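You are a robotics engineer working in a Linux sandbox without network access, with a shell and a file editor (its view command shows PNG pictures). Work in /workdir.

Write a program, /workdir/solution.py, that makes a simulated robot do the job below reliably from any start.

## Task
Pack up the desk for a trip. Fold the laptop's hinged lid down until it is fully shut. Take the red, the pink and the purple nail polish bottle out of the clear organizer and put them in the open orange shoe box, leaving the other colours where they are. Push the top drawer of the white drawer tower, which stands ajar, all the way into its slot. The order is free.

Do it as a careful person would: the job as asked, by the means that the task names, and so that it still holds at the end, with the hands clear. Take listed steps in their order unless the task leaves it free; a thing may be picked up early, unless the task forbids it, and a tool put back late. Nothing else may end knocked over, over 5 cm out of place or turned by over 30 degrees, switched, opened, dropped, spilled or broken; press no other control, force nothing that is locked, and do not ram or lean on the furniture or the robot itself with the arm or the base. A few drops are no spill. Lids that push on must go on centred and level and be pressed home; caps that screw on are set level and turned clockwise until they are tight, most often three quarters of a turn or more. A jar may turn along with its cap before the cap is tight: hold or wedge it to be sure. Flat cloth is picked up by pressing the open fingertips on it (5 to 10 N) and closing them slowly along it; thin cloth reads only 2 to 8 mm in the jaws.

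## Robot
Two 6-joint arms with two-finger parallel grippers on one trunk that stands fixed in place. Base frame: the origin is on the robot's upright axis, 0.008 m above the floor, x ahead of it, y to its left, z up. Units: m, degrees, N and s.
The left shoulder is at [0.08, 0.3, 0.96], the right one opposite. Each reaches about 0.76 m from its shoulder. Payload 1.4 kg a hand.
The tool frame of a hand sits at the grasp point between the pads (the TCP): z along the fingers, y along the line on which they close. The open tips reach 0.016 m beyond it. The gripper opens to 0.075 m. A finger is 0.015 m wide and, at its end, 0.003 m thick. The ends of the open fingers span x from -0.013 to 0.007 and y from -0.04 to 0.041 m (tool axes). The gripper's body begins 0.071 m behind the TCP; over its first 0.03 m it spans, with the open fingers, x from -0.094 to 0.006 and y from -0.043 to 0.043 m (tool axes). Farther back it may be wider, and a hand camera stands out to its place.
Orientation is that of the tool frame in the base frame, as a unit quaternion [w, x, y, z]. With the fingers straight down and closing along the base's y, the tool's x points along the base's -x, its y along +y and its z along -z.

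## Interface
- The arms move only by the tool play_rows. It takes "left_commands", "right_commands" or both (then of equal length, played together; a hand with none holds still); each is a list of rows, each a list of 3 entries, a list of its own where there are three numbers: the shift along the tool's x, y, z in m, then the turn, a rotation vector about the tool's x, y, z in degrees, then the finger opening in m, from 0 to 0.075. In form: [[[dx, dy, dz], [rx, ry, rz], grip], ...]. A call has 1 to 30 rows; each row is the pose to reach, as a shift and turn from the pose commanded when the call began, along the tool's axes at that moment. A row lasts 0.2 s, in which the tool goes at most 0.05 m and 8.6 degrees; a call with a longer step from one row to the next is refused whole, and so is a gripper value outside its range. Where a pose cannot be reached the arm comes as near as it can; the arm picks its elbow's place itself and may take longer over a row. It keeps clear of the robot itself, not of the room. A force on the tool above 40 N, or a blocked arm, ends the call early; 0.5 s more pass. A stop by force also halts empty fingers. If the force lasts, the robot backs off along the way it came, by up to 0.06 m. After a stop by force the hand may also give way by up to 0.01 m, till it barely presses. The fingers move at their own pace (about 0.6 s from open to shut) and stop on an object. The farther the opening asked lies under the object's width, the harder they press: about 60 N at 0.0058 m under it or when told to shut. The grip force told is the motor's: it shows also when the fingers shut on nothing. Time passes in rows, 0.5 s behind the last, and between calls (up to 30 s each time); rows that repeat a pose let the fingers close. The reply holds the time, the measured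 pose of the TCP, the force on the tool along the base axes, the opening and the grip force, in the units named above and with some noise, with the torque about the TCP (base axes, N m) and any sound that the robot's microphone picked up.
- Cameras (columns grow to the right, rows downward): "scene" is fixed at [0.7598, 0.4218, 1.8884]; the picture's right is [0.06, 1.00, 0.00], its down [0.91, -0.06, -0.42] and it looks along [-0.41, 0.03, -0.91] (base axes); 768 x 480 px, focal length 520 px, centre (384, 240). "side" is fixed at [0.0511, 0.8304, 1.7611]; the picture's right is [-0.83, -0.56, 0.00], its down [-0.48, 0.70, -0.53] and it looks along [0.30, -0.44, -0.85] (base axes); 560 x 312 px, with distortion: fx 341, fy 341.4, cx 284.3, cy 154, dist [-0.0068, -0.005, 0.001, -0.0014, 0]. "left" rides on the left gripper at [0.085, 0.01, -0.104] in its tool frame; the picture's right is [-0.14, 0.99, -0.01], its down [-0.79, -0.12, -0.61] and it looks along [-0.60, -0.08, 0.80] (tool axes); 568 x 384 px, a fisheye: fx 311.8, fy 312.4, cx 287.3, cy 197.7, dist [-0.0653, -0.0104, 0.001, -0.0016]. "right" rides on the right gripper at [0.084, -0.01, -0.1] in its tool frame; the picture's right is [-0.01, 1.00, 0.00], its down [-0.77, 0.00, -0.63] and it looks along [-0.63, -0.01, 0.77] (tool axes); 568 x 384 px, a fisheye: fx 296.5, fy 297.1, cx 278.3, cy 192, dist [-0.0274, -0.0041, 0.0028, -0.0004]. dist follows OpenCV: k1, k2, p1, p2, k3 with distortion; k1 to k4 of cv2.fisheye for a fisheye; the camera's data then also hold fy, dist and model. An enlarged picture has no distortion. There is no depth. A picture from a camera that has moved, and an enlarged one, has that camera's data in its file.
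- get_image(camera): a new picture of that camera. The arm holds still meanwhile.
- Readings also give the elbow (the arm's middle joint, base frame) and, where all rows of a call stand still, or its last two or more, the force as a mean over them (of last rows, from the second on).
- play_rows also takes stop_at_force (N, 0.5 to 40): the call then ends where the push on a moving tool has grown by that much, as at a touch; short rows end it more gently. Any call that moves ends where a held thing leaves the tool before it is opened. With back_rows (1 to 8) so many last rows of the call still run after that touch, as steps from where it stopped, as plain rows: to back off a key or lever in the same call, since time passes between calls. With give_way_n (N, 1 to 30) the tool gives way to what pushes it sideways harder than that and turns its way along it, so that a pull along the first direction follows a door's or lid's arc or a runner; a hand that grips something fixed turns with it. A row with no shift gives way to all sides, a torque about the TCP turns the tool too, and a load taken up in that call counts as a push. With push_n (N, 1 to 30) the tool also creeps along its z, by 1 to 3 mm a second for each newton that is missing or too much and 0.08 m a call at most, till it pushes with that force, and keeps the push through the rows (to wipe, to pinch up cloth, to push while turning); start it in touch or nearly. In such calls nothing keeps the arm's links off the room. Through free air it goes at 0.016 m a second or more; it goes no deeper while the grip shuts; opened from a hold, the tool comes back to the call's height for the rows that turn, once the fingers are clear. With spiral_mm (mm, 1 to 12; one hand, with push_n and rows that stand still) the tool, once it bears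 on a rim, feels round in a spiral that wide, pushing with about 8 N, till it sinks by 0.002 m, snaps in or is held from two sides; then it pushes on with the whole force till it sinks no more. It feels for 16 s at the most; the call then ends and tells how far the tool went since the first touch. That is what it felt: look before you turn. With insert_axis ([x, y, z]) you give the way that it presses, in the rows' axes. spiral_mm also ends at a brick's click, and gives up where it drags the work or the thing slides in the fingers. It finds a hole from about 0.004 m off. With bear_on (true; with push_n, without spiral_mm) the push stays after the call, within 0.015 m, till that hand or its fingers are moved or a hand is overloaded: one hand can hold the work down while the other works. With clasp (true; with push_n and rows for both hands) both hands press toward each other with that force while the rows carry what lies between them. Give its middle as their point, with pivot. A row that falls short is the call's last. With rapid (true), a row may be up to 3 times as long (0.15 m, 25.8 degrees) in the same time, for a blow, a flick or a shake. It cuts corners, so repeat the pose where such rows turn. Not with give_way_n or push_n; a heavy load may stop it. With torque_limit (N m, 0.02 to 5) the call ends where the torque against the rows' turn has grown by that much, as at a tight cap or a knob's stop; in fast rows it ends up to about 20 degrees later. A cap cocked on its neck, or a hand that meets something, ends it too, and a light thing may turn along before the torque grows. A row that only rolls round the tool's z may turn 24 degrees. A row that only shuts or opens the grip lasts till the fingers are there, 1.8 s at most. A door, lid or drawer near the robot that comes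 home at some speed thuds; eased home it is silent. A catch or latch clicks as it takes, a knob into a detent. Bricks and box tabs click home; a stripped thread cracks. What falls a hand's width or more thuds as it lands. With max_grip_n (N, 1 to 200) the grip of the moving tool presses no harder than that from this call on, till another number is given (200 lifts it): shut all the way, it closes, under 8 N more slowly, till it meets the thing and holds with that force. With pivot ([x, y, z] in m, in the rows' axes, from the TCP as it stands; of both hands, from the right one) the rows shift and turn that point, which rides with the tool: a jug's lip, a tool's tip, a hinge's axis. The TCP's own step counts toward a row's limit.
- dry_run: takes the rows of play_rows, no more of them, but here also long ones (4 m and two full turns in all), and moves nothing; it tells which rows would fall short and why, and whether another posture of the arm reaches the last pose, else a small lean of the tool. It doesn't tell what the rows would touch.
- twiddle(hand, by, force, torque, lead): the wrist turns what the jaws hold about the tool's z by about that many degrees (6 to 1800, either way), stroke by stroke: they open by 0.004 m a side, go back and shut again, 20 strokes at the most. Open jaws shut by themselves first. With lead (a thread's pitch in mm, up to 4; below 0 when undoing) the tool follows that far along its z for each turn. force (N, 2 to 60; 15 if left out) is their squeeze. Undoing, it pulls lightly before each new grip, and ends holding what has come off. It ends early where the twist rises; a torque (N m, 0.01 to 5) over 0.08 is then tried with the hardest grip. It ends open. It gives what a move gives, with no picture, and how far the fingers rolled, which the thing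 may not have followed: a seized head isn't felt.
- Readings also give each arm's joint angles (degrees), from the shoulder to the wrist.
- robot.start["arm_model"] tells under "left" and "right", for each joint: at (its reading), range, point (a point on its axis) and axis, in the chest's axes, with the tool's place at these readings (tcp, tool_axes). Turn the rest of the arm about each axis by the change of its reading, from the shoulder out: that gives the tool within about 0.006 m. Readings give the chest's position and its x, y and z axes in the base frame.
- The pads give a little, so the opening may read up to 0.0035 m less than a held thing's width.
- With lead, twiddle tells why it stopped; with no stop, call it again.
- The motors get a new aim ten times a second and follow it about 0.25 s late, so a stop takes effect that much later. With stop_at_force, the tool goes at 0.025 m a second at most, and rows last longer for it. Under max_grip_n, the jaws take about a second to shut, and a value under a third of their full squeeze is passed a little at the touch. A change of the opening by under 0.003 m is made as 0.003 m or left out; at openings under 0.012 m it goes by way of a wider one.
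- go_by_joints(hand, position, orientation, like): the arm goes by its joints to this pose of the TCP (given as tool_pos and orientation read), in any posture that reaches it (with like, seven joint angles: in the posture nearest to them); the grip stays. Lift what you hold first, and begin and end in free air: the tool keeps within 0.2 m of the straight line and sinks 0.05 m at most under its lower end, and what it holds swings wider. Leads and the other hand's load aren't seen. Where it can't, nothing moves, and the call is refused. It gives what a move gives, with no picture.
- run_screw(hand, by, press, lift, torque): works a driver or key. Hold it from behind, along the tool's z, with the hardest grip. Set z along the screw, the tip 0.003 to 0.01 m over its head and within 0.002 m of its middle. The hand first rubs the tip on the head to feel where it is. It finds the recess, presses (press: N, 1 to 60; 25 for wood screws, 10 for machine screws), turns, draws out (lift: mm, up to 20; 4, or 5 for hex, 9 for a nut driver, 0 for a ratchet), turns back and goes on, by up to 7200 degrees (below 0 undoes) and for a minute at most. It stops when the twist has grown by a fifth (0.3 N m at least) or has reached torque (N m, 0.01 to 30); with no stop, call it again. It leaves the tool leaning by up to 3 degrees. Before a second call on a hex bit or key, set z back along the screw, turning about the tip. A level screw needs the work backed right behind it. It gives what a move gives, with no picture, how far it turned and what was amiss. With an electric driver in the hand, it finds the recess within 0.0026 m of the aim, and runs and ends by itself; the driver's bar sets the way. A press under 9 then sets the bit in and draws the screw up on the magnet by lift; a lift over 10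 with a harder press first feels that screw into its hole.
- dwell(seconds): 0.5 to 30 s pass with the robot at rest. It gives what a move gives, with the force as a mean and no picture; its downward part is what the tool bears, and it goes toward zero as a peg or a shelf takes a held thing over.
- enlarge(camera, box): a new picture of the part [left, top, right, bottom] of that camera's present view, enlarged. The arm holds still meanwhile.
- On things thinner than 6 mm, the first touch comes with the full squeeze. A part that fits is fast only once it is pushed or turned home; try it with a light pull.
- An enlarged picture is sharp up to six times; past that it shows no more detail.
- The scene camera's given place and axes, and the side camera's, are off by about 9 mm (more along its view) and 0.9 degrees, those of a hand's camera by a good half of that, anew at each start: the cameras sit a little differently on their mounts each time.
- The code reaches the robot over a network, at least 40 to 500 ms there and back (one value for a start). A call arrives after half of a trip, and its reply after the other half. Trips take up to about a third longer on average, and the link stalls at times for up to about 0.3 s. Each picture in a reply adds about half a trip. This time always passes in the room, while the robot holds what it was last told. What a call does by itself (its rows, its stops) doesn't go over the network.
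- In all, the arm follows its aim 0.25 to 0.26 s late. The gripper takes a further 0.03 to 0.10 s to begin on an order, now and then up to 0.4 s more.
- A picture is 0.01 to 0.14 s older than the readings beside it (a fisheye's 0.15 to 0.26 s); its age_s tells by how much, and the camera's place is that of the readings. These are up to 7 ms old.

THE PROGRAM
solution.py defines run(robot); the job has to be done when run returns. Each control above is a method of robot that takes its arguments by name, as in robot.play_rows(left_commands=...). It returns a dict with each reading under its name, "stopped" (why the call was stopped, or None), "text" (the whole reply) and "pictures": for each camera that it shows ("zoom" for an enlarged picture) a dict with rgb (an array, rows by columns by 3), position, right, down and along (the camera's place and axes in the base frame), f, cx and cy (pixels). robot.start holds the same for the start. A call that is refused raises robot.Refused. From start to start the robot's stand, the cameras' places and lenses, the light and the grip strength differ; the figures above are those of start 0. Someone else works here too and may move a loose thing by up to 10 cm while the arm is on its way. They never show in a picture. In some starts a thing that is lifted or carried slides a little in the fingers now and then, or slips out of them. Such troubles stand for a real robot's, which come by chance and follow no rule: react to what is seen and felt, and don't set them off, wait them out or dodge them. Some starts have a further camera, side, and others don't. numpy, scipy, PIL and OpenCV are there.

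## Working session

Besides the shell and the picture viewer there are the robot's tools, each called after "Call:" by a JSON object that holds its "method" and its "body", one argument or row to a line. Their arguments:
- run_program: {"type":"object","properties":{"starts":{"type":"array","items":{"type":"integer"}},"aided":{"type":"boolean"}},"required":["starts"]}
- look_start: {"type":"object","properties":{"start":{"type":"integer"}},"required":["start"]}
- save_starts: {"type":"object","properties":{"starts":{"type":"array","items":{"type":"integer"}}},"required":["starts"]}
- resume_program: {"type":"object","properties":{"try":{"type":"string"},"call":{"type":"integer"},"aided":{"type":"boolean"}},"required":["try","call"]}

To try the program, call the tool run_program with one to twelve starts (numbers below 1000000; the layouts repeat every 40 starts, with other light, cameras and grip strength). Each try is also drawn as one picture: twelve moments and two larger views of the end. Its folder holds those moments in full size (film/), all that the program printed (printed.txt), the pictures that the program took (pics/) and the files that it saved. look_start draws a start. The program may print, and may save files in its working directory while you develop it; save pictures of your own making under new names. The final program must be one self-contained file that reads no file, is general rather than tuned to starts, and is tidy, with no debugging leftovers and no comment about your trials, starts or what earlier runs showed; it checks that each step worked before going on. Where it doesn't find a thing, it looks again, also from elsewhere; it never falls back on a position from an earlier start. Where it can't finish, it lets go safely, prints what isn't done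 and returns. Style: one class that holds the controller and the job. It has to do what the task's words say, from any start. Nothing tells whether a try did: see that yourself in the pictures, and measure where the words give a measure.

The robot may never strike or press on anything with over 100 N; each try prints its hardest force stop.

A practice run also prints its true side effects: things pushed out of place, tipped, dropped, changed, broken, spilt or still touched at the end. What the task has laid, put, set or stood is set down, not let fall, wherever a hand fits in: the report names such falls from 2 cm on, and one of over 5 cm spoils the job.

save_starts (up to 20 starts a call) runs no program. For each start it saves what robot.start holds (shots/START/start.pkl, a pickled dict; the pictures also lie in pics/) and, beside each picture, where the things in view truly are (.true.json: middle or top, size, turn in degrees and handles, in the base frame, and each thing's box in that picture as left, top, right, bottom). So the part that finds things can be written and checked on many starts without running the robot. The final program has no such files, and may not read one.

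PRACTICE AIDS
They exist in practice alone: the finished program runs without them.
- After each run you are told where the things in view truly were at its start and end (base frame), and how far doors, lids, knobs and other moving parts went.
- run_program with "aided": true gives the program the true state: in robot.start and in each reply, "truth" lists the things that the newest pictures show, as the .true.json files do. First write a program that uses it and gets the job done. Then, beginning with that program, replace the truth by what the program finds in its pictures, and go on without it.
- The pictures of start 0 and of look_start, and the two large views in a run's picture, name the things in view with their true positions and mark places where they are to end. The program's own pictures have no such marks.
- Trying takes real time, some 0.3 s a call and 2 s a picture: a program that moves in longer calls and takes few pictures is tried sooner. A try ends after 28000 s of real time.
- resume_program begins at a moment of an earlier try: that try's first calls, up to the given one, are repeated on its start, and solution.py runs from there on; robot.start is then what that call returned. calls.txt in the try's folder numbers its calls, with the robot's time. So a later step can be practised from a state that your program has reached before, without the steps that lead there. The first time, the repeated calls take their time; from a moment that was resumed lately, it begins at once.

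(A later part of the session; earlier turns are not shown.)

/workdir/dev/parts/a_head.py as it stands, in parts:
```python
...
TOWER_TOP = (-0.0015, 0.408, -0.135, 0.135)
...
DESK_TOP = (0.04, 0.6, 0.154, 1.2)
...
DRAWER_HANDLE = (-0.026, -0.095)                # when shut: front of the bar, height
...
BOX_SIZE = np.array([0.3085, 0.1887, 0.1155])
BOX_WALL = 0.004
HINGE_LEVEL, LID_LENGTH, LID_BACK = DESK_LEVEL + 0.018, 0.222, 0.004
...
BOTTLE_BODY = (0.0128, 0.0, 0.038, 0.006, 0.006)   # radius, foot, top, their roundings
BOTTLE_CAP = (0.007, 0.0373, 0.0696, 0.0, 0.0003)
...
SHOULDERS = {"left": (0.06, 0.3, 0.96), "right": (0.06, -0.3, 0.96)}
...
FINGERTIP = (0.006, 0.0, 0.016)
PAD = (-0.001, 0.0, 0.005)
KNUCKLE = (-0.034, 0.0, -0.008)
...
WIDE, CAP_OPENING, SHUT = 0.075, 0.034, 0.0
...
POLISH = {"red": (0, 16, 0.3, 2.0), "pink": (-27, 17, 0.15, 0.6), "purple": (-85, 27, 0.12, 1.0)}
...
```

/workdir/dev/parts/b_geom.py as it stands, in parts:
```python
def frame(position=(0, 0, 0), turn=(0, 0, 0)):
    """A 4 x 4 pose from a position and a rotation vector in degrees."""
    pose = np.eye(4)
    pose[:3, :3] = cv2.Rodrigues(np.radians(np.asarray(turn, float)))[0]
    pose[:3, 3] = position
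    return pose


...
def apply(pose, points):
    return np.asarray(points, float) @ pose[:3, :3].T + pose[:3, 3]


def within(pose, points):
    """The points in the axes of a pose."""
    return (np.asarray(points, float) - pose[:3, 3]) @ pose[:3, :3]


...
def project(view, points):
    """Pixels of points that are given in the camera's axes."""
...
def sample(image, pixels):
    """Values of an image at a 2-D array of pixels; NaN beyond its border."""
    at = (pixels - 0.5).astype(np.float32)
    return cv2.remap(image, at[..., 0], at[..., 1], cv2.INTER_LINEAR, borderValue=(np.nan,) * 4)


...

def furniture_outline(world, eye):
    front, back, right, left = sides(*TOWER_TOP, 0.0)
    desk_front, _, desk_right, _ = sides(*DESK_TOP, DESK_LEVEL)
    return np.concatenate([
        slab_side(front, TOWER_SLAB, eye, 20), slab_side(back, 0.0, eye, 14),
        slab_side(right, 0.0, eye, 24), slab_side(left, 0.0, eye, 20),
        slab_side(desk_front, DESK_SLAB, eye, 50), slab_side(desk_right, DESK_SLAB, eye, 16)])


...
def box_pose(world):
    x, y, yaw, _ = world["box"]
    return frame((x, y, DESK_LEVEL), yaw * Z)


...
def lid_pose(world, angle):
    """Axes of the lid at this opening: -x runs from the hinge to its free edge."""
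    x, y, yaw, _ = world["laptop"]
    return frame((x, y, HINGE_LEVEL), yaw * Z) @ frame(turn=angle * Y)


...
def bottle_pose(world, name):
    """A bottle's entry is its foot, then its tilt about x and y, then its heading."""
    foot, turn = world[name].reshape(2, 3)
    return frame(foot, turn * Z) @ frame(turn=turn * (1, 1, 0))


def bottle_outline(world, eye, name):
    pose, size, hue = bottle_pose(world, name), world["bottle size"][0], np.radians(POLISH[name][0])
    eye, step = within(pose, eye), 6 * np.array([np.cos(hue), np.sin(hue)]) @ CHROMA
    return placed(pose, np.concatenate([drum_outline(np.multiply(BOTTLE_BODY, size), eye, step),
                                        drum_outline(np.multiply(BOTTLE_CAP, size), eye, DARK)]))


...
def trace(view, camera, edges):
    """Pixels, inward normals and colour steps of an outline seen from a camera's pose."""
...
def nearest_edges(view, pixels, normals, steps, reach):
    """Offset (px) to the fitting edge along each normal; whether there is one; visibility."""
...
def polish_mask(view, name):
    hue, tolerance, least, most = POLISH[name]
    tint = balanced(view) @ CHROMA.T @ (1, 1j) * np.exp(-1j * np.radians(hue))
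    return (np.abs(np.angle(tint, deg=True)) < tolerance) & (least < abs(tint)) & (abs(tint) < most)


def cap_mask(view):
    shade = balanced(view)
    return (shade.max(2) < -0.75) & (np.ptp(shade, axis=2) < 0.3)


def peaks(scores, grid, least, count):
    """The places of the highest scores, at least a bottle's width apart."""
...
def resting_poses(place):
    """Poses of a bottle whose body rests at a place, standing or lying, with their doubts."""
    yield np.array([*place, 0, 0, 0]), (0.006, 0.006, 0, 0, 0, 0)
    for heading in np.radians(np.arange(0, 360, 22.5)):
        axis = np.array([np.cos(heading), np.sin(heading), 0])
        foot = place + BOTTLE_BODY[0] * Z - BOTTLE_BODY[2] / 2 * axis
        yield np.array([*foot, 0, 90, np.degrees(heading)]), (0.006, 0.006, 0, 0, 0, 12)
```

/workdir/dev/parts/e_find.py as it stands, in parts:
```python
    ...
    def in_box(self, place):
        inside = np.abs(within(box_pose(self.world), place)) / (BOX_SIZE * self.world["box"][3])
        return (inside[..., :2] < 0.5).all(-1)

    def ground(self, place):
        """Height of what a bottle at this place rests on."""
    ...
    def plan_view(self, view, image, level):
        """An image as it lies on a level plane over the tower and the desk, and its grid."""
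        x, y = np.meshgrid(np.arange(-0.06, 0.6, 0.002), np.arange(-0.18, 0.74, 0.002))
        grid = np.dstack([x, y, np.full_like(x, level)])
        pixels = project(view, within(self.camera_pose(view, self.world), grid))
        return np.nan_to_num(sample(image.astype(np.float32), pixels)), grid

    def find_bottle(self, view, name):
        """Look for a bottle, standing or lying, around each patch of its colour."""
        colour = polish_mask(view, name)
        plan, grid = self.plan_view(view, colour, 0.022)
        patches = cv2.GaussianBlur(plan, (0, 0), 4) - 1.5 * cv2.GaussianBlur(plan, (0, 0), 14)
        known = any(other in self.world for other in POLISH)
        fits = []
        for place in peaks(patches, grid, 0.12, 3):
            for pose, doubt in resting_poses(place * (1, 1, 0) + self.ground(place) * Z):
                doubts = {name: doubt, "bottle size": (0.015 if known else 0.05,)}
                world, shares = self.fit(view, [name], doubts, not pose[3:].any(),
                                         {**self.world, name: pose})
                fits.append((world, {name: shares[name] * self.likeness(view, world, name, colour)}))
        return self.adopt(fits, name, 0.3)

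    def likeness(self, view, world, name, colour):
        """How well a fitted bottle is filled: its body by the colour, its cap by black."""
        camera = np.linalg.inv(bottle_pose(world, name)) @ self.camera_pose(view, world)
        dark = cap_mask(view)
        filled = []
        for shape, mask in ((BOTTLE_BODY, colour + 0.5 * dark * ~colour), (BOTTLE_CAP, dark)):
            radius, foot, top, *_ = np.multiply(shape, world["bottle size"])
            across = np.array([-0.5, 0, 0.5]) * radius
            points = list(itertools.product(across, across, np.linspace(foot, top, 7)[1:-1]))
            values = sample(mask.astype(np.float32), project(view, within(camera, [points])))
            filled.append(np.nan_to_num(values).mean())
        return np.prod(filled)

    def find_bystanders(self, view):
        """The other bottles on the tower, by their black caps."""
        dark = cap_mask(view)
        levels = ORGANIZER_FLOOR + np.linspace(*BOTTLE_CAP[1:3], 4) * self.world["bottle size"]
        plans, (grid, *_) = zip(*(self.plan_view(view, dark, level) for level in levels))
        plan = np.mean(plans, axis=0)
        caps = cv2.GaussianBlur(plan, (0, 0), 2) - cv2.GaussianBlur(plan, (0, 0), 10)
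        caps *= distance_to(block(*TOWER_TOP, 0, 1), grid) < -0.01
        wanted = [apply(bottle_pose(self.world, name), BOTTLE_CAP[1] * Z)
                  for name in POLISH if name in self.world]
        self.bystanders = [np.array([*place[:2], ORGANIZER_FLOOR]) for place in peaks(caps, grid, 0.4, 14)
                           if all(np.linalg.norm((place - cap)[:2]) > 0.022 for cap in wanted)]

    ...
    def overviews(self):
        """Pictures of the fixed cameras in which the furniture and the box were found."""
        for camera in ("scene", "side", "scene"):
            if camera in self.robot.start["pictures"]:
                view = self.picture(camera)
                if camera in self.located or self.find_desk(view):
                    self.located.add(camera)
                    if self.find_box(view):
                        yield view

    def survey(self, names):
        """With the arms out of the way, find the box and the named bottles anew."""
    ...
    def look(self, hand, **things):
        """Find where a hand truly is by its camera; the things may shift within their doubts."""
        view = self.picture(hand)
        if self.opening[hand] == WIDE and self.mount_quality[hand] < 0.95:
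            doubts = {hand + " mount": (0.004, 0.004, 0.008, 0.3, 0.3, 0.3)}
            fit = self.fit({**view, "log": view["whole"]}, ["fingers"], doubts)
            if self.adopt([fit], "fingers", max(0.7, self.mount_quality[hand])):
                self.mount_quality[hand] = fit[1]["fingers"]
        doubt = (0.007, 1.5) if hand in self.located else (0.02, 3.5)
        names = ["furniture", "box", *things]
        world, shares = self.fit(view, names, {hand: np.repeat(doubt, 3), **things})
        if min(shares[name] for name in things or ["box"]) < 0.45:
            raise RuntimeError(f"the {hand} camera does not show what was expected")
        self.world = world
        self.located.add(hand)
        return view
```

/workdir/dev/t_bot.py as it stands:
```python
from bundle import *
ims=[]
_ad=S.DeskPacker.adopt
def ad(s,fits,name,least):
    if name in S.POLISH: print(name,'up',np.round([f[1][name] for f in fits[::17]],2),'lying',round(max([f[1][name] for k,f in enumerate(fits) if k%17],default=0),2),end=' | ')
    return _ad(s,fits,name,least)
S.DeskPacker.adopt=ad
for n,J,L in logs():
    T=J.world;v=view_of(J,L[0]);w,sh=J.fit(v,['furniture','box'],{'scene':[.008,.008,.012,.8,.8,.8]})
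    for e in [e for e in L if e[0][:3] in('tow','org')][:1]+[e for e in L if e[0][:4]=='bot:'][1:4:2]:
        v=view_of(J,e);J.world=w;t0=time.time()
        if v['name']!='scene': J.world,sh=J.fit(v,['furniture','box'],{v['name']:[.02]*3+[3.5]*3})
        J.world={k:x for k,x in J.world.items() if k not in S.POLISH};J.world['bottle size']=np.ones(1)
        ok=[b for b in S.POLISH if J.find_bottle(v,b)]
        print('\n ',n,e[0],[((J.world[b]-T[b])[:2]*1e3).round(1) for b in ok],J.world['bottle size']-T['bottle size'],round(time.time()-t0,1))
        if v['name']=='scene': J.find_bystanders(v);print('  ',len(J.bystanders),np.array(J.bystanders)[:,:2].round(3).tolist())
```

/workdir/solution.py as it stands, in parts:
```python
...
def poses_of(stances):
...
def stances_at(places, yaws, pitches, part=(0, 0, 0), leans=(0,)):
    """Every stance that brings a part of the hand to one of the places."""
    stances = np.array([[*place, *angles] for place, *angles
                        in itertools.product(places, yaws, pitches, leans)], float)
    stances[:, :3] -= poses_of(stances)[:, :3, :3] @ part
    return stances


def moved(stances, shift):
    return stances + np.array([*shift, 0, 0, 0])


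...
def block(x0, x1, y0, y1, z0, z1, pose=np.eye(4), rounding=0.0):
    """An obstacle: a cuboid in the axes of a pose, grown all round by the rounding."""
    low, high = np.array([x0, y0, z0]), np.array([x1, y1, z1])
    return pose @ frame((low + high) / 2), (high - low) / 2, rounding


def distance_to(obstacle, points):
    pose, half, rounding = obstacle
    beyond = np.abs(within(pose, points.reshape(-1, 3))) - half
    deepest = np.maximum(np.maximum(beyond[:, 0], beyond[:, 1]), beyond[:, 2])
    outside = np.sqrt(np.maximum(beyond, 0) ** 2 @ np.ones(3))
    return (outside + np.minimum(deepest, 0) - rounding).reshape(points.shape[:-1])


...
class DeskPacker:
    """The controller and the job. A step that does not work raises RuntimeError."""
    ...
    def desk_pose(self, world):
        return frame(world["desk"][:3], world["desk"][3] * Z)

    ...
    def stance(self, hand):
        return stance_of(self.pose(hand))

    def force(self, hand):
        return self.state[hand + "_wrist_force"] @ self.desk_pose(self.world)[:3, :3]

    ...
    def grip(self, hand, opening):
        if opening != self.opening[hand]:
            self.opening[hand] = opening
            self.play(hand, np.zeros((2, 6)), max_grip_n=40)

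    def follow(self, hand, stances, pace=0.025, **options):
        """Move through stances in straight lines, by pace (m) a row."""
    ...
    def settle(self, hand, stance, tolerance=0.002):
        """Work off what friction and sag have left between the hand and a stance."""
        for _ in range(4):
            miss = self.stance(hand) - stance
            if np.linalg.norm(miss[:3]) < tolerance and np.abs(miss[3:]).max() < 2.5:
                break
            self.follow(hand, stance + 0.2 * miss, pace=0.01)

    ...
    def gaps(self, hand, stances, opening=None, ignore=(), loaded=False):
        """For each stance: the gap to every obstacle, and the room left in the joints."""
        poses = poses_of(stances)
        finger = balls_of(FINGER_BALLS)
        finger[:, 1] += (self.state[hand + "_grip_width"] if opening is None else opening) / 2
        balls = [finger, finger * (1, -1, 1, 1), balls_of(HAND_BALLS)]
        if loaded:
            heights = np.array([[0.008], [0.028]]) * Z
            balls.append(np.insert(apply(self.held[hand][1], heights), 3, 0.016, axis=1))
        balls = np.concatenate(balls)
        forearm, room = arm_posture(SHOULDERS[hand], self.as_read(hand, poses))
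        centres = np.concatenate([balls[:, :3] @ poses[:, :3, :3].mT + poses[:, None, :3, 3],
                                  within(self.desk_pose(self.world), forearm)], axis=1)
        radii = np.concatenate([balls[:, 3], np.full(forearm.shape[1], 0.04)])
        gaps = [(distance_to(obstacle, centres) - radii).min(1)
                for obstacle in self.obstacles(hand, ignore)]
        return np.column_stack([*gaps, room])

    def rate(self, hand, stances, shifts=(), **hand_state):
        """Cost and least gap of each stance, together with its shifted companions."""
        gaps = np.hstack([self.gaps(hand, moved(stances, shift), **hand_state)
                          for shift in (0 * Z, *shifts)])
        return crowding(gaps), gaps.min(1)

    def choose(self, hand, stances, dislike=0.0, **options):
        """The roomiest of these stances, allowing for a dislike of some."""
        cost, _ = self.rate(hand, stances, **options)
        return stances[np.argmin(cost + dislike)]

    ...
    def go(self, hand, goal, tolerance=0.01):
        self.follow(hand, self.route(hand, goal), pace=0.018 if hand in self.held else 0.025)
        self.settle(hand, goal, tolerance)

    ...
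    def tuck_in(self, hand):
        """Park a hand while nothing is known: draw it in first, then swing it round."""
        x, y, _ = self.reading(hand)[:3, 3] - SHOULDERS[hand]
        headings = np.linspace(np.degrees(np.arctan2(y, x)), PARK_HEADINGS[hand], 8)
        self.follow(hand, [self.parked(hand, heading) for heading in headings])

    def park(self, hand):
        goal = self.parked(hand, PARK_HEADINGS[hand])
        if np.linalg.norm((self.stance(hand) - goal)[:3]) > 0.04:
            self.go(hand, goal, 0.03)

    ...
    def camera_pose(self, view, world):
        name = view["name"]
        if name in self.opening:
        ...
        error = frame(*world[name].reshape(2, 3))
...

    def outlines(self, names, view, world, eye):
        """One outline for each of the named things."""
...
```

```bash
cd /workdir/dev; python3 - <<'EOF'
s=open('parts/e_find.py').read()
a=s.index('    def find_bottle');b=s.index('    def find_bystanders')
s=s[:a]+'''    def find_bottle(self, view, name):
        """Look for a bottle, standing or lying, around each patch of its colour."""
        colour, dark = polish_mask(view, name), cap_mask(view)
        masks = np.dstack([colour + 0.5 * (dark & ~colour), dark]).astype(np.float32)
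        plan, grid = self.plan_view(view, np.dstack([colour, dark]), 0.022)
        patches = cv2.GaussianBlur(plan, (0, 0), 4) - 1.5 * cv2.GaussianBlur(plan, (0, 0), 14)
        capped = cv2.dilate(patches[..., 1], np.ones((51, 51))) > 0.08
        carried = np.minimum(*(distance_to(block(*top, -1, 1), grid) for top in (TOWER_TOP, DESK_TOP)))
        fits = []
        for place in peaks(patches[..., 0] * capped * (carried < 0.011), grid, 0.1, 8):
            standing, *lying = resting_poses(place * (1, 1, 0) + self.ground(place) * Z)
            filled = [self.likeness(view, {**self.world, name: pose}, name, masks) for pose in lying]
            for pose, turn, favour in ((standing, 0, 1.0), (lying[np.argmax(filled)], 12, 0.7)):
                world, shares = self.fit(view, [name], {name: (0.006, 0.006, 0, 0, 0, turn)},
                                         world={**self.world, name: pose})
                merit = favour * shares[name] * self.likeness(view, world, name, masks)
                fits.append((world, {name: merit}))
            if self.adopt(fits, name, 0.42):
                break
        return self.adopt(fits, name, 0.2)

    def likeness(self, view, world, name, masks):
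        """How well a bottle's body and cap are filled by their two masks."""
        camera = np.linalg.inv(bottle_pose(world, name)) @ self.camera_pose(view, world)
        points = []
        for radius, foot, top, *_ in np.array([BOTTLE_BODY, BOTTLE_CAP]) * world["bottle size"]:
            across = np.array([-0.5, 0, 0.5]) * radius
            points.append(list(itertools.product(across, across, np.linspace(foot, top, 7)[1:-1])))
        return np.nan_to_num(sample(masks, project(view, within(camera, points)))).mean(1).diagonal().prod()

'''+s[b:]
open('parts/e_find.py','w').write(s)
s=open('parts/b_geom.py').read()
s=s.replace(', standing or lying, with their doubts."""',': standing, then lying every way."""').replace(", (0.006, 0.006, 0, 0, 0, 0)","").replace(", (0.006, 0.006, 0, 0, 0, 12)","")
open('parts/b_geom.py','w').write(s)
EOF
cat > parts/f_job.py <<'EOF'
    # ------------------------------------------------------------------ the laptop

    def find_laptop(self, hand):
        """Look along the desk from in front of it until the screen and the keys are seen."""
        self.grip(hand, WIDE)
        for along in self.world["box"][1] + np.array([0.23, 0.35, 0.12]):
            places = itertools.product((-0.04, 0.0, 0.04), [along], (0.3, 0.34))
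            stances = stances_at(places, (0, 12), (20, 30, 40))
            self.go(hand, self.choose(hand, stances, stances[:, 0] + 0.002 * stances[:, 3:5].sum(1)))
            view = self.look(hand)
            fits = [self.fit(view, ["laptop"], {"laptop": (0.04, 0.05, 6, 10)},
                             world={**self.world, "laptop": np.array([0.29, y, 0, angle])})
                    for y in along + np.array([-0.04, 0.06, 0.16]) for angle in (45, 75, 105)]
            if self.adopt(fits, "laptop", 0.6):
                return
        raise RuntimeError("no open laptop was seen")

    def hook(self, hand, angle, grasp=0.025, press=0.004):
        """The stance in which the shut fingers lie over the lid's free edge at this opening."""
        lid = lid_pose(self.world, angle)
        shoulder = within(self.desk_pose(self.world) @ lid, SHOULDERS[hand])
        side = np.clip(shoulder[1], -0.04, 0.04)
        stances = []
        for pitch in np.arange(10, 86, 2.5):
            rise = np.radians(max(angle + pitch - 90, 0))
            tip = (grasp * np.cos(rise) + press - LID_LENGTH, side, LID_BACK + grasp * np.sin(rise))
            stances.extend(stances_at([apply(lid, tip)], [self.world["laptop"][2]], [pitch], FINGERTIP))
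        stances = np.array(stances)
        dislike = 0.1 * ((stances[:, 4] - 25 - 0.15 * angle) / 20) ** 2
        return self.choose(hand, stances, dislike, opening=SHUT, ignore=["laptop"])

    def shut_laptop(self):
        hand = "left"
        self.find_laptop(hand)
        self.grip(hand, SHUT)
        self.go(hand, moved(self.hook(hand, self.world["laptop"][3]), (-0.025, 0, 0.045)))
        self.look(hand, laptop=(0.003, 0.003, 0.7, 1.5))
        start = self.world["laptop"][3]
        edge = self.hook(hand, start)
        self.follow(hand, [moved(edge, 0.025 * Z), moved(edge, 0.012 * Z)], 0.012)
        self.settle(hand, moved(edge, 0.012 * Z), 0.004)
        self.follow(hand, edge, 0.01)
        for a, b in ((start, 45), (45, 20), (20, 4)):
            self.follow(hand, [self.hook(hand, angle) for angle in np.linspace(a, b, 5)[1:]], 0.012)
            self.picture(hand)
        for _ in range(4):
            self.follow(hand, moved(self.stance(hand), -0.008 * Z), 0.008)
        self.world["laptop"] = self.world["laptop"] * (1, 1, 1, 0)
        self.look(hand)
        self.follow(hand, moved(self.stance(hand), 0.1 * Z))
        self.look(hand)

    # ------------------------------------------------------------------ the drawer

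    def shut_drawer(self):
        hand = "left"
        front, level = DRAWER_HANDLE
        out = self.world["drawer"][0]
        stances = stances_at([(front, y, level) for y in (-0.015, 0, 0.015)],
                             range(-50, 51, 5), [55], KNUCKLE)
        home = self.choose(hand, stances, 0.002 * np.abs(stances[:, 3]), opening=SHUT,
                           ignore=["drawer"], shifts=[-(out + 0.03) * X])
        self.go(hand, home + (0.03, 0, 0.32, 0, -35, 0))
        self.look(hand)
        self.grip(hand, SHUT)
        self.go(hand, moved(home, -(out + 0.03) * X), 0.005)
        self.picture(hand)
        self.follow(hand, moved(home, -0.01 * X), 0.01)
        for _ in range(4):
            self.follow(hand, moved(self.stance(hand), 0.008 * X), 0.008)
        self.picture(hand)
        self.follow(hand, moved(self.stance(hand), -0.08 * X))
        self.picture(hand)
        self.world["drawer"] = np.zeros(1)

    # ------------------------------------------------------------------ the bottles

    def box_spots(self):
        length = BOX_SIZE[0] * self.world["box"][3]
        spots = itertools.product(np.arange(0.05, 0.101, 0.01) - length / 2, (-0.04, 0, 0.04), [BOX_WALL])
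        return apply(box_pose(self.world), list(spots))

    def relay_spots(self):
        spots = np.array(list(itertools.product((0.04, 0.06, 0.08), (0.04, 0.065, 0.09), [0])))
        return spots

    def strain(self, hand, stances, name):
        """Cost of holding a bottle in each of these stances, and of rising from it."""
        cost, gap = self.rate(hand, stances, [0.06 * Z], opening=CAP_OPENING, ignore=[name])
        return cost + 1000 * np.maximum(0.005 - gap, 0) + 0.1 * ((stances[:, 4] - 32) / 15) ** 2

    def cap_stances(self, feet):
        return stances_at(feet + 0.056 * self.world["bottle size"] * Z, YAWS, PITCHES, PAD)

    def plan_transfer(self, name):
        """The hand and the stance to take a bottle with, and the spots to bring it to: in the
        box if one hand can do that, else on the tower where the other hand can take over."""
        relays, boxed = self.relay_spots(), self.box_spots()
        stances = self.cap_stances(np.vstack([self.world[name][:3], relays, boxed]))
        tilt = 0.5 * ((PITCHES[:, None] - PITCHES) / 8) ** 4
        take, onward, via = {}, {}, {}
        for hand in self.opening:
            cost = self.strain(hand, stances, name).reshape(-1, len(YAWS), len(PITCHES))
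            take[hand], via[hand] = cost[0], cost[1:1 + len(relays)].min(1)
            onward[hand] = (cost[-len(boxed):].min((0, 1)) + tilt).min(1)
        plans = []
        for hand in self.opening:
            plans.append((take[hand] + onward[hand], hand, None))
            for i, spot in enumerate(relays):
                rest = min((via[other][i] + onward[other]).min() for other in self.opening)
                plans.append((take[hand] + (via[hand][i] + tilt).min(1) + rest + 1.0, hand, spot))
        cost, hand, relay = min(plans, key=lambda plan: plan[0].min())
        if cost.min() > 15:
            raise RuntimeError(f"no hand can bring the {name} bottle to the box")
        return hand, stances[cost.argmin()], relay

    def take_bottle(self, hand, name, plan):
        offset = plan[:3] - self.world[name][:3]
        back = -apply(frame(turn=plan[3] * Z), X)
        doubts = {name: (0.003, 0.003, 0.001, 0, 0, 0)}

        def aim(shift):
            return np.array([*self.world[name][:3] + offset + shift, *plan[3:]])

        if hand not in self.located:
            self.grip(hand, WIDE)
        self.go(hand, aim(0.08 * back + 0.14 * Z))
        self.look(hand, **doubts)
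        self.grip(hand, CAP_OPENING)
        self.go(hand, aim(0.045 * Z), 0.004)
        self.look(hand, **doubts)
        self.settle(hand, aim(0.035 * Z))
        self.follow(hand, aim(0.004 * Z), 0.01)
        self.look(hand, **doubts)
        self.settle(hand, aim(0 * Z))
        self.held[hand] = name, np.linalg.inv(self.pose(hand)) @ bottle_pose(self.world, name)
        self.grip(hand, SHUT)
        self.follow(hand, [aim(0.025 * Z), aim(0.07 * Z + 0.003 * back)], 0.012)
        self.check_load(hand)

    def check_load(self, hand):
        """Make sure that the bottle is still in the fingers, and see how it sits there."""
        name, seat = self.held[hand]
        view = self.look(hand)
        if self.state[hand + "_grip_width"] < 0.006:
            raise RuntimeError(f"the {name} bottle is not in the fingers")
        pose = self.pose(hand) @ seat
        tilt = np.degrees(np.cross(Z, pose[:3, 2]))
        self.world[name] = np.array([*pose[:3, 3], *tilt])
        if self.adopt([self.fit(view, [name], {name: (0.003, 0.003, 0.003, 3, 3, 0)})], name, 0.4):
            self.held[hand] = name, np.linalg.inv(self.pose(hand)) @ bottle_pose(self.world, name)

    def landing(self, hand, spots):
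        """The best stance that sets the held bottle on one of the spots."""
        name, seat = self.held[hand]
        up = seat[:3, 2]
        pitch, lean = np.degrees([np.arctan2(-up[0], -up[2]), np.arcsin(up[1])])
        stances = stances_at(spots, YAWS, pitch + np.arange(-9, 10, 3), seat[:3, 3], [lean])
        return stances[np.argmin(self.strain(hand, stances, name) + 0.5 * ((stances[:, 4] - pitch) / 8) ** 4)]

    def put_bottle(self, hand, relay):
        name, _ = self.held[hand]
        for height in (0.1, 0.015):
            goal = self.landing(hand, self.box_spots() if relay is None else [relay])
            back = -apply(frame(turn=goal[3] * Z), X)
            self.go(hand, moved(goal, height * (Z + 0.3 * back)), 0.003)
            if height > 0.05:
                self.check_load(hand)
        self.follow(hand, moved(goal, -0.002 * Z), 0.006)
        self.world[name] = np.array([*(poses_of(goal)[0] @ self.held.pop(hand)[1])[:3, 3], 0, 0, 0])
        self.grip(hand, CAP_OPENING)
        self.follow(hand, [moved(goal, 0.03 * Z + 0.005 * back), moved(goal, 0.08 * Z + 0.025 * back)], 0.012)

    def pack_bottle(self, name):
        while not self.in_box(self.world[name][:3]):
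            hand, plan, relay = self.plan_transfer(name)
            self.park("left" if hand == "right" else "right")
            self.take_bottle(hand, name, plan)
            self.put_bottle(hand, relay)

    # ------------------------------------------------------------------ the job

    def pack_up(self):
        for hand in self.opening:
            self.tuck_in(hand)
        self.survey(POLISH)
        self.shut_laptop()
        self.shut_drawer()
        for name in POLISH:
            self.pack_bottle(name)
        for hand in self.opening:
            self.park(hand)


def run(robot):
    DeskPacker(robot).pack_up()
EOF
cat > z_dev.py <<'EOF'


# ---- development wrapper
import pickle, time, traceback, os
np.set_printoptions(precision=3, suppress=True, linewidth=220)
class Dev(DeskPacker):
    def __init__(s, robot):
        super().__init__(robot); s.f = open('log.txt', 'w'); s.n = 0; s.rec = []; s.last = None; s.depth = 0; s.seen = {}
    def say(s, *a):
        print(f"{s.state['time_s']:6.1f}", *a, file=s.f, flush=True)
    def play(s, hand, steps, **o):
        try: super().play(hand, steps, **o)
        finally:
            t = [l for l in s.state['text'].split('\n') if not l.startswith(('left_', 'right_', 'chest', 'time_s'))]
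            s.say('    ', hand[0], len(steps), s.stance(hand)[:3], s.stance(hand)[3:].round(0), 'F', s.force(hand).round(0), 'g', s.state[hand + '_grip_width'], s.state['stopped'] or '', ' '.join(t)[:160])
    def flush(s):
        if s.last is None: return
        view, names = s.last; s.last = None; im = view['rgb'][:, :, ::-1].copy()
        try:
            w = s.world; names = [n for n in dict.fromkeys(names) if n == 'furniture' or n in w]
            if names:
                cam = s.camera_pose(view, w); l = trace(view, cam, np.concatenate(list(s.outlines(names, view, w, cam[:3, 3])))); _, f, vis = nearest_edges(view, *l, 2)
                for q, g, v in zip(l[0], f, vis):
                    if v: cv2.circle(im, (int(q[0]), int(q[1])), 1, (0, 255, 0) if g else (255, 0, 255), -1)
        except Exception as e: s.say('draw', e)
        if view['name'] in s.opening: im = im[::-1, ::-1].copy()
        cv2.putText(im, str(s.n), (5, 22), 0, .8, (0, 255, 255), 2); cv2.imwrite(f'v{s.n:03d}.jpg', im)
    def picture(s, camera, box=None):
        s.flush(); v = super().picture(camera, box); s.n += 1; s.last = (v, [])
        s.rec.append(({k: x for k, x in v.items() if k not in ('log', 'whole')}, dict(s.world), {k: x for k, x in s.state.items() if k != 'pictures'}, dict(s.opening), list(s.bystanders), dict(s.held)))
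        s.say('  pic', s.n, camera, box or ''); return v
    def fit(s, view, names, doubts, *a, **k):
        w, sh = super().fit(view, names, doubts, *a, **k)
        if s.last: s.last[1].extend(names)
        if len(names) > 1 or names == ['fingers']: s.say('   fit', {n: round(float(x), 2) for n, x in sh.items()}, *[f'{n}:{w[n]}' for n in doubts])
        return w, sh
    def adopt(s, fits, name, least):
        r = super().adopt(fits, name, least); s.say('   adopt', name, r, np.sort([f[1][name] for f in fits])[::-1][:4], s.world.get(name, '')); return r
    def route(s, hand, goal):
        t = time.time(); p = super().route(hand, goal); g = s.gaps(hand, p, loaded=hand in s.held)
        s.say('  route', hand, goal, 'n', len(p), 'gap', g.min().round(3), 'at', np.unravel_index(g.argmin(), g.shape)[0], 'obst', g.min(0).argmin(), 'of', g.shape[1], f'{time.time()-t:.1f}s'); return p
def _wrap(n):
    def f(s, *a, **k):
        s.say('>', n, *[x for x in a if isinstance(x, str)]); t = time.time()
        try: r = getattr(DeskPacker, n)(s, *a, **k)
        except Exception as e: s.say('!!', n, repr(e)); raise
        if r is not None: s.say('<', n, r, f'{time.time()-t:.1f}s')
        return r
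    setattr(Dev, n, f)
for _n in 'shut_laptop shut_drawer plan_transfer take_bottle put_bottle landing survey withdraw search_bottle take_lying'.split():
    if hasattr(DeskPacker, _n): _wrap(_n)
def run(robot):
    d = Dev(robot); t = time.time()
    try: d.pack_up()
    except Exception: print(traceback.format_exc()[-500:]); d.say(traceback.format_exc())
    d.flush(); pickle.dump(d.rec, open('rec.pkl', 'wb')); print('t', d.state['time_s'], round(time.time() - t), 'pics', d.n)
EOF
cat > build.sh <<'EOF'
#!/bin/bash
# build.sh [dev]
cd /workdir/dev && cat parts/*.py > ../solution.py; [ "$1" = dev ] && cat z_dev.py >> ../solution.py; python3 -c "import ast;ast.parse(open('../solution.py').read())"
EOF
sed -i 's/^WIDE, CAP_OPENING, SHUT = .*/&\nYAWS, PITCHES = np.arange(-60, 61, 7.5), np.arange(10, 61, 4)/' parts/a_head.py
./build.sh dev; sed -i "s/fits\[::17\]/fits[::2]/;s/k%17/k%2/;s/if name in S.POLISH: print/if name in S.POLISH and least<.3: print/" t_bot.py; python3 t_bot.py | cut -c1-170
```

```text
red up [0.49] lying 0.4 | pink up [0.7] lying 0.43 | purple up [0.74] lying 0.5 | 
  004_start3 bot:left [array([ 4.3, -0.4]), array([ 6.3, -2.4]), array([ 6. , -3.5])] [-0.0286] 1.1
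red up [0.61] lying 0.38 | pink up [0.79] lying 0.44 | purple up [0.72] lying 0.47 | 
  004_start3 bot:left [array([ 2.7, -1.1]), array([ 4.1, -2.9]), array([ 6.1, -5.4])] [-0.0286] 1.0
red up [0.49] lying 0.0 | pink up [0.62] lying 0.06 | purple up [0.46] lying 0.06 | 
  004_start9 org:scene [array([ 0.9, -0.4]), array([ 0.8, -0.7]), array([ 0.8, -0.4])] [-0.0571] 0.9
   5 [[0.218, 0.074], [0.22, -0.006], [0.222, -0.044], [0.22, 0.034], [0.176, -0.044]]
red up [0.62] lying 0.39 | pink up [0.86] lying 0.41 | purple up [0.85] lying 0.52 | 
  004_start9 bot:right [array([3. , 3.4]), array([-0.5,  1.9]), array([-1.3,  2.6])] [-0.0571] 1.0
red up [0.6] lying 0.31 | pink up [0.82] lying 0.33 | purple up [0.76] lying 0.5 | 
  004_start9 bot:right [array([3.7, 3.6]), array([-1.6,  1.3]), array([-2.4,  1.7])] [-0.0571] 1.0
red up [0.   0.47] lying 0.02 | pink up [0.48] lying 0.07 | purple up [0.59] lying 0.09 | 
  005_start11 tower:scene [array([ 1. , -1.1]), array([ 1.5, -0.8]), array([ 0.7, -1. ])] [-0.0286] 1.1
   7 [[0.21, -0.078], [0.16, -0.064], [0.212, -0.036], [0.214, 0.002], [0.22, 0.09], [0.216, 0.046], [0.164, -0.036]]
red up [0.75] lying 0.43 | pink up [0.67] lying 0.15 | purple up [0.89] lying 0.59 | 
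  005_start11 bot:right [array([-1. ,  0.8]), array([-1.1,  0.9]), array([-1.8,  1.4])] [-0.0286] 1.0
red up [0.73] lying 0.36 | pink up [0.85] lying 0.41 | purple up [0.87] lying 0.55 | 
  005_start11 bot:right [array([-0.8,  1. ]), array([-1.3,  0.6]), array([-2.3,  0.9])] [-0.0286] 1.0
red up [0.64] lying 0.06 | pink up [0.76] lying 0.08 | purple up [0.71] lying 0.1 | 
  005_start20 tower:scene [array([ 2.5, -1.1]), array([0.6, 0.2]), array([ 2.4, -1.4])] [0.] 0.9
   9 [[0.232, 0.054], [0.236, 0.096], [0.228, -0.064], [0.232, 0.012], [0.23, -0.026], [0.396, 0.07], [0.18, -0.056], [0.186, -0.024], [0.392, 0.044]]
red up [0.63] lying 0.34 | pink up [0.8] lying 0.41 | purple up [0.83] lying 0.57 | 
  005_start20 bot:right [array([-0.8,  0.7]), array([-2.3, -0. ]), array([-1.5,  0.8])] [0.] 1.0
red up [0.53] lying 0.3 | pink up [0.75] lying 0.38 | purple up [0.59] lying 0.43 | 
  005_start20 bot:right [array([-0.6,  0.2]), array([-1.9, -0.5]), array([-1.4,  0.4])] [0.] 0.9
red up [0.   0.59] lying 0.03 | pink up [0.66] lying 0.13 | purple up [0.59] lying 0.06 | 
  005_start21 tower:scene [array([ 2.1, -0.8]), array([ 1.4, -0.8]), array([ 1.7, -0.5])] [0.] 1.1
   7 [[0.188, -0.076], [0.232, -0.076], [0.222, -0.006], [0.218, 0.03], [0.228, -0.04], [0.214, 0.068], [0.186, -0.048]]
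red up [0.29] lying 0.13 | pink up [0.57] lying 0.47 | purple up [0.4] lying 0.26 | 
  005_start21 bot:left [array([ 8.3, -4.1]), array([-0.1, -1.2]), array([ 9.7, -6.9])] [0.] 1.0
red up [0.34] lying 0.13 | pink up [0.55] lying 0.36 | purple up [0.37] lying 0.38 | 
  005_start21 bot:left [array([ 8.1, -3.4]), array([ 0.1, -0.8]), array([-5.4,  4.5])] [0.] 1.0
```

```bash
cd /workdir/dev; python3 - <<'EOF'
s=open('parts/e_find.py').read()
s=s.replace('''        names = ["furniture", "box", *things]
        world, shares = self.fit(view, names, {hand: np.repeat(doubt, 3), **things})
''','''        doubts = {hand: np.repeat(doubt, 3), "box": (0.001, 0.001, 0.2, 0.004), "bottle size": (0.02,)}
        world, shares = self.fit(view, ["furniture", "box", *things], doubts | things)
''')
open('parts/e_find.py','w').write(s)
EOF
./build.sh dev
```

```text
(no output)
```

Call:
{"method": "run_program", "body": {
  "starts": [2,7]
}}

```text
start 2: the program ran to its end; ended at 152 s after 98 calls; force stops 0; side effects: nail polish bottle is still touched; picture: runs/007_start2/film.png
truly, at the start (base frame, m): laptop lid middle [0.344, 0.776, 0.889], turned to 77.5 degrees (shut 0.0, open 125.0); nail polish bottle middle [0.578, 0.346, 0.794], turned 164.0 degrees; shoe box middle [0.507, 0.534, 0.821], turned 40.0 degrees; nail polish bottle middle [0.612, 0.323, 0.794], turned 100.0 degrees; nail polish bottle middle [0.64, 0.295, 0.794], turned -92.0 degrees; top drawer tower drawer middle [0.593, 0.261, 0.643], slid to 0.05 (shut 0.0, open 0.274); nail polish bottle middle [0.611, 0.379, 0.794], turned -39.0 degrees; nail polish bottle middle [0.641, 0.354, 0.794], turned -39.0 degrees; thread spool middle [0.484, 0.262, 0.626], turned -43.0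 degrees; nail polish bottle middle [0.67, 0.271, 0.794], turned -39.0 degrees; thread spool middle [0.51, 0.224, 0.626], turned -64.0 degrees; nail polish bottle middle [0.671, 0.329, 0.794], turned -39.0 degrees; make-up organizer middle [0.682, 0.336, 0.778], turned -39.0 degrees; thread spool middle [0.571, 0.337, 0.626], turned -47.0 degrees; thread spool middle [0.543, 0.191, 0.626], turned -63.0 degrees; nail polish bottle middle [0.699, 0.307, 0.794], turned -39.0 degrees
truly, at the end (base frame, m): laptop lid middle [0.275, 0.711, 0.784], turned to -0.0 degrees (shut 0.0, open 125.0); nail polish bottle middle [0.449, 0.485, 0.804], turned 154.0 degrees; shoe box middle [0.506, 0.534, 0.821], turned 40.0 degrees; nail polish bottle middle [0.426, 0.465, 0.804], turned 103.0 degrees; nail polish bottle middle [0.625, 0.295, 0.84], turned -90.0 degrees; top drawer tower drawer middle [0.615, 0.279, 0.643], slid to 0.0224 (shut 0.0, open 0.274); nail polish bottle middle [0.665, 0.27, 0.794], turned -38.0 degrees; nail polish bottle middle [0.664, 0.328, 0.794], turned -38.0 degrees; nail polish bottle middle [0.634, 0.352, 0.794], turned -38.0 degrees; nail polish bottle middle [0.693, 0.307, 0.794], turned -38.0 degrees; nail polish bottle middle [0.693, 0.248, 0.794], turned -37.0 degrees; make-up organizer middle [0.675, 0.336, 0.778], turned -38.0 degrees; nail polish bottle middle [0.603, 0.376, 0.794], turned -38.0 degrees; nail polish bottle middle [0.722, 0.284, 0.794], turned -37.0 degrees; thread spool middle [0.593, 0.354, 0.626], turned -47.0 degrees; thread spool middle [0.565, 0.209, 0.626], turned -63.0 degrees
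truly, parts that move: laptop lid turns from 0 (shut) to 125 (open) degrees: 77.5 at the start, -0 to 77.5 on the way, -0 at the end; top drawer tower drawer slides from 0 (shut) to 274 (open) mm: 50 at the start, 22.4 to 50 on the way, 22.4 at the end; desk lamp switch slides from 0 (shut) to 2 (open) mm: -0 at the start, -0 to -0 on the way, -0 at the end; laptop power button slides from 0 (shut) to 2 (open) mm: -0 at the start, -0 to -0 on the way, -0 at the end; second drawer tower drawer slides from 0 (shut) to 274 (open) mm: 0 at the start, 0 to 0 on the way, 0 at the end
^^^^^^^^^^^^
  File "solution.py", line 1135, in f
    try: r = getattr(DeskPacker, n)(s, *a, **k)
             ~~~~~~~~~~~~~~~~~~~~~~^^^^^^^^^^^^
  File "solution.py", line 1033, in take_bottle
    self.check_load(hand)
    ~~~~~~~~~~~~~~~^^^^^^
  File "solution.py", line 1038, in check_load
    view = self.look(hand)
  File "solution.py", line 890, in look
    raise RuntimeError(f"the {hand} camera does not show what was expected")
RuntimeError: the left camera does not show what was expected

t 151.6 194 pics 27

start 7: the program ran to its end; ended at 152 s after 97 calls; force stops 0; side effects: none; picture: runs/007_start7/film.png
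truly, at the start (base frame, m): laptop lid middle [0.694, 0.379, 0.891], turned to 74.9 degrees (shut 0.0, open 125.0); nail polish bottle middle [0.609, -0.091, 0.796], turned -78.0 degrees; shoe box middle [0.662, 0.089, 0.821], turned -1.0 degrees; nail polish bottle middle [0.618, -0.132, 0.796], turned -159.0 degrees; nail polish bottle middle [0.627, -0.173, 0.796], turned -26.0 degrees; top drawer tower drawer middle [0.547, -0.173, 0.645], slid to 0.05 (shut 0.0, open 0.274); laptop middle [0.611, 0.381, 0.774], turned -91.0 degrees; nail polish bottle middle [0.629, -0.257, 0.796], turned -84.0 degrees; nail polish bottle middle [0.625, -0.218, 0.796], turned -84.0 degrees; thread spool middle [0.463, -0.237, 0.629], turned -84.0 degrees; thread spool middle [0.463, -0.193, 0.629], turned -104.0 degrees; thread spool middle [0.508, -0.238, 0.629], turned -99.0 degrees; nail polish bottle middle [0.676, -0.253, 0.796], turned -84.0 degrees; thread spool middle [0.509, -0.192, 0.629], turned -82.0 degrees; nail polish bottle middle [0.672, -0.214, 0.796], turned -84.0 degrees; thread spool middle [0.46, -0.146, 0.629], turned -105.0 degrees
truly, at the end (base frame, m): laptop lid middle [0.611, 0.381, 0.786], turned to -0.0 degrees (shut 0.0, open 125.0); nail polish bottle middle [0.602, 0.09, 0.807], turned -58.0 degrees; shoe box middle [0.662, 0.089, 0.821], turned -1.0 degrees; nail polish bottle middle [0.483, -0.075, 0.793], turned 173.0 degrees; nail polish bottle middle [0.621, -0.166, 0.796], turned -24.0 degrees; top drawer tower drawer middle [0.586, -0.174, 0.645], slid to 0.0111 (shut 0.0, open 0.274); nail polish bottle middle [0.651, -0.084, 0.796], turned -83.0 degrees; nail polish bottle middle [0.657, -0.126, 0.796], turned -83.0 degrees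; nail polish bottle middle [0.62, -0.212, 0.796], turned -83.0 degrees; nail polish bottle middle [0.662, -0.168, 0.796], turned -83.0 degrees; nail polish bottle middle [0.625, -0.25, 0.796], turned -83.0 degrees; thread spool middle [0.505, -0.101, 0.629], turned -85.0 degrees; nail polish bottle middle [0.667, -0.206, 0.796], turned -83.0 degrees; make-up organizer middle [0.675, -0.17, 0.779], turned -83.0 degrees; thread spool middle [0.499, -0.147, 0.629], turned -105.0 degrees; nail polish bottle middle [0.672, -0.246, 0.796], turned -83.0 degrees
truly, parts that move: laptop lid turns from 0 (shut) to 125 (open) degrees: 74.9 at the start, -0 to 74.9 on the way, -0 at the end; top drawer tower drawer slides from 0 (shut) to 274 (open) mm: 50 at the start, 11.1 to 50 on the way, 11.1 at the end; laptop power button slides from 0 (shut) to 2 (open) mm: -0 at the start, -0 to -0 on the way, -0 at the end; second drawer tower drawer slides from 0 (shut) to 274 (open) mm: 0 at the start, 0 to 0 on the way, 0 at the end; third drawer tower drawer slides from 0 (shut) to 274 (open) mm: 0 at the start, 0 to 0 on the way, 0 at the end
    self.take_bottle(hand, name, plan)
    ~~~~~~~~~~~~~~~~^^^^^^^^^^^^^^^^^^
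  File "solution.py", line 1135, in f
    try: r = getattr(DeskPacker, n)(s, *a, **k)
             ~~~~~~~~~~~~~~~~~~~~~~^^^^^^^^^^^^
  File "solution.py", line 1022, in take_bottle
    self.look(hand, **doubts)
    ~~~~~~~~~^^^^^^^^^^^^^^^^
  File "solution.py", line 890, in look
    raise RuntimeError(f"the {hand} camera does not show what was expected")
RuntimeError: the right camera does not show what was expected

t 151.4 188 pics 24
```

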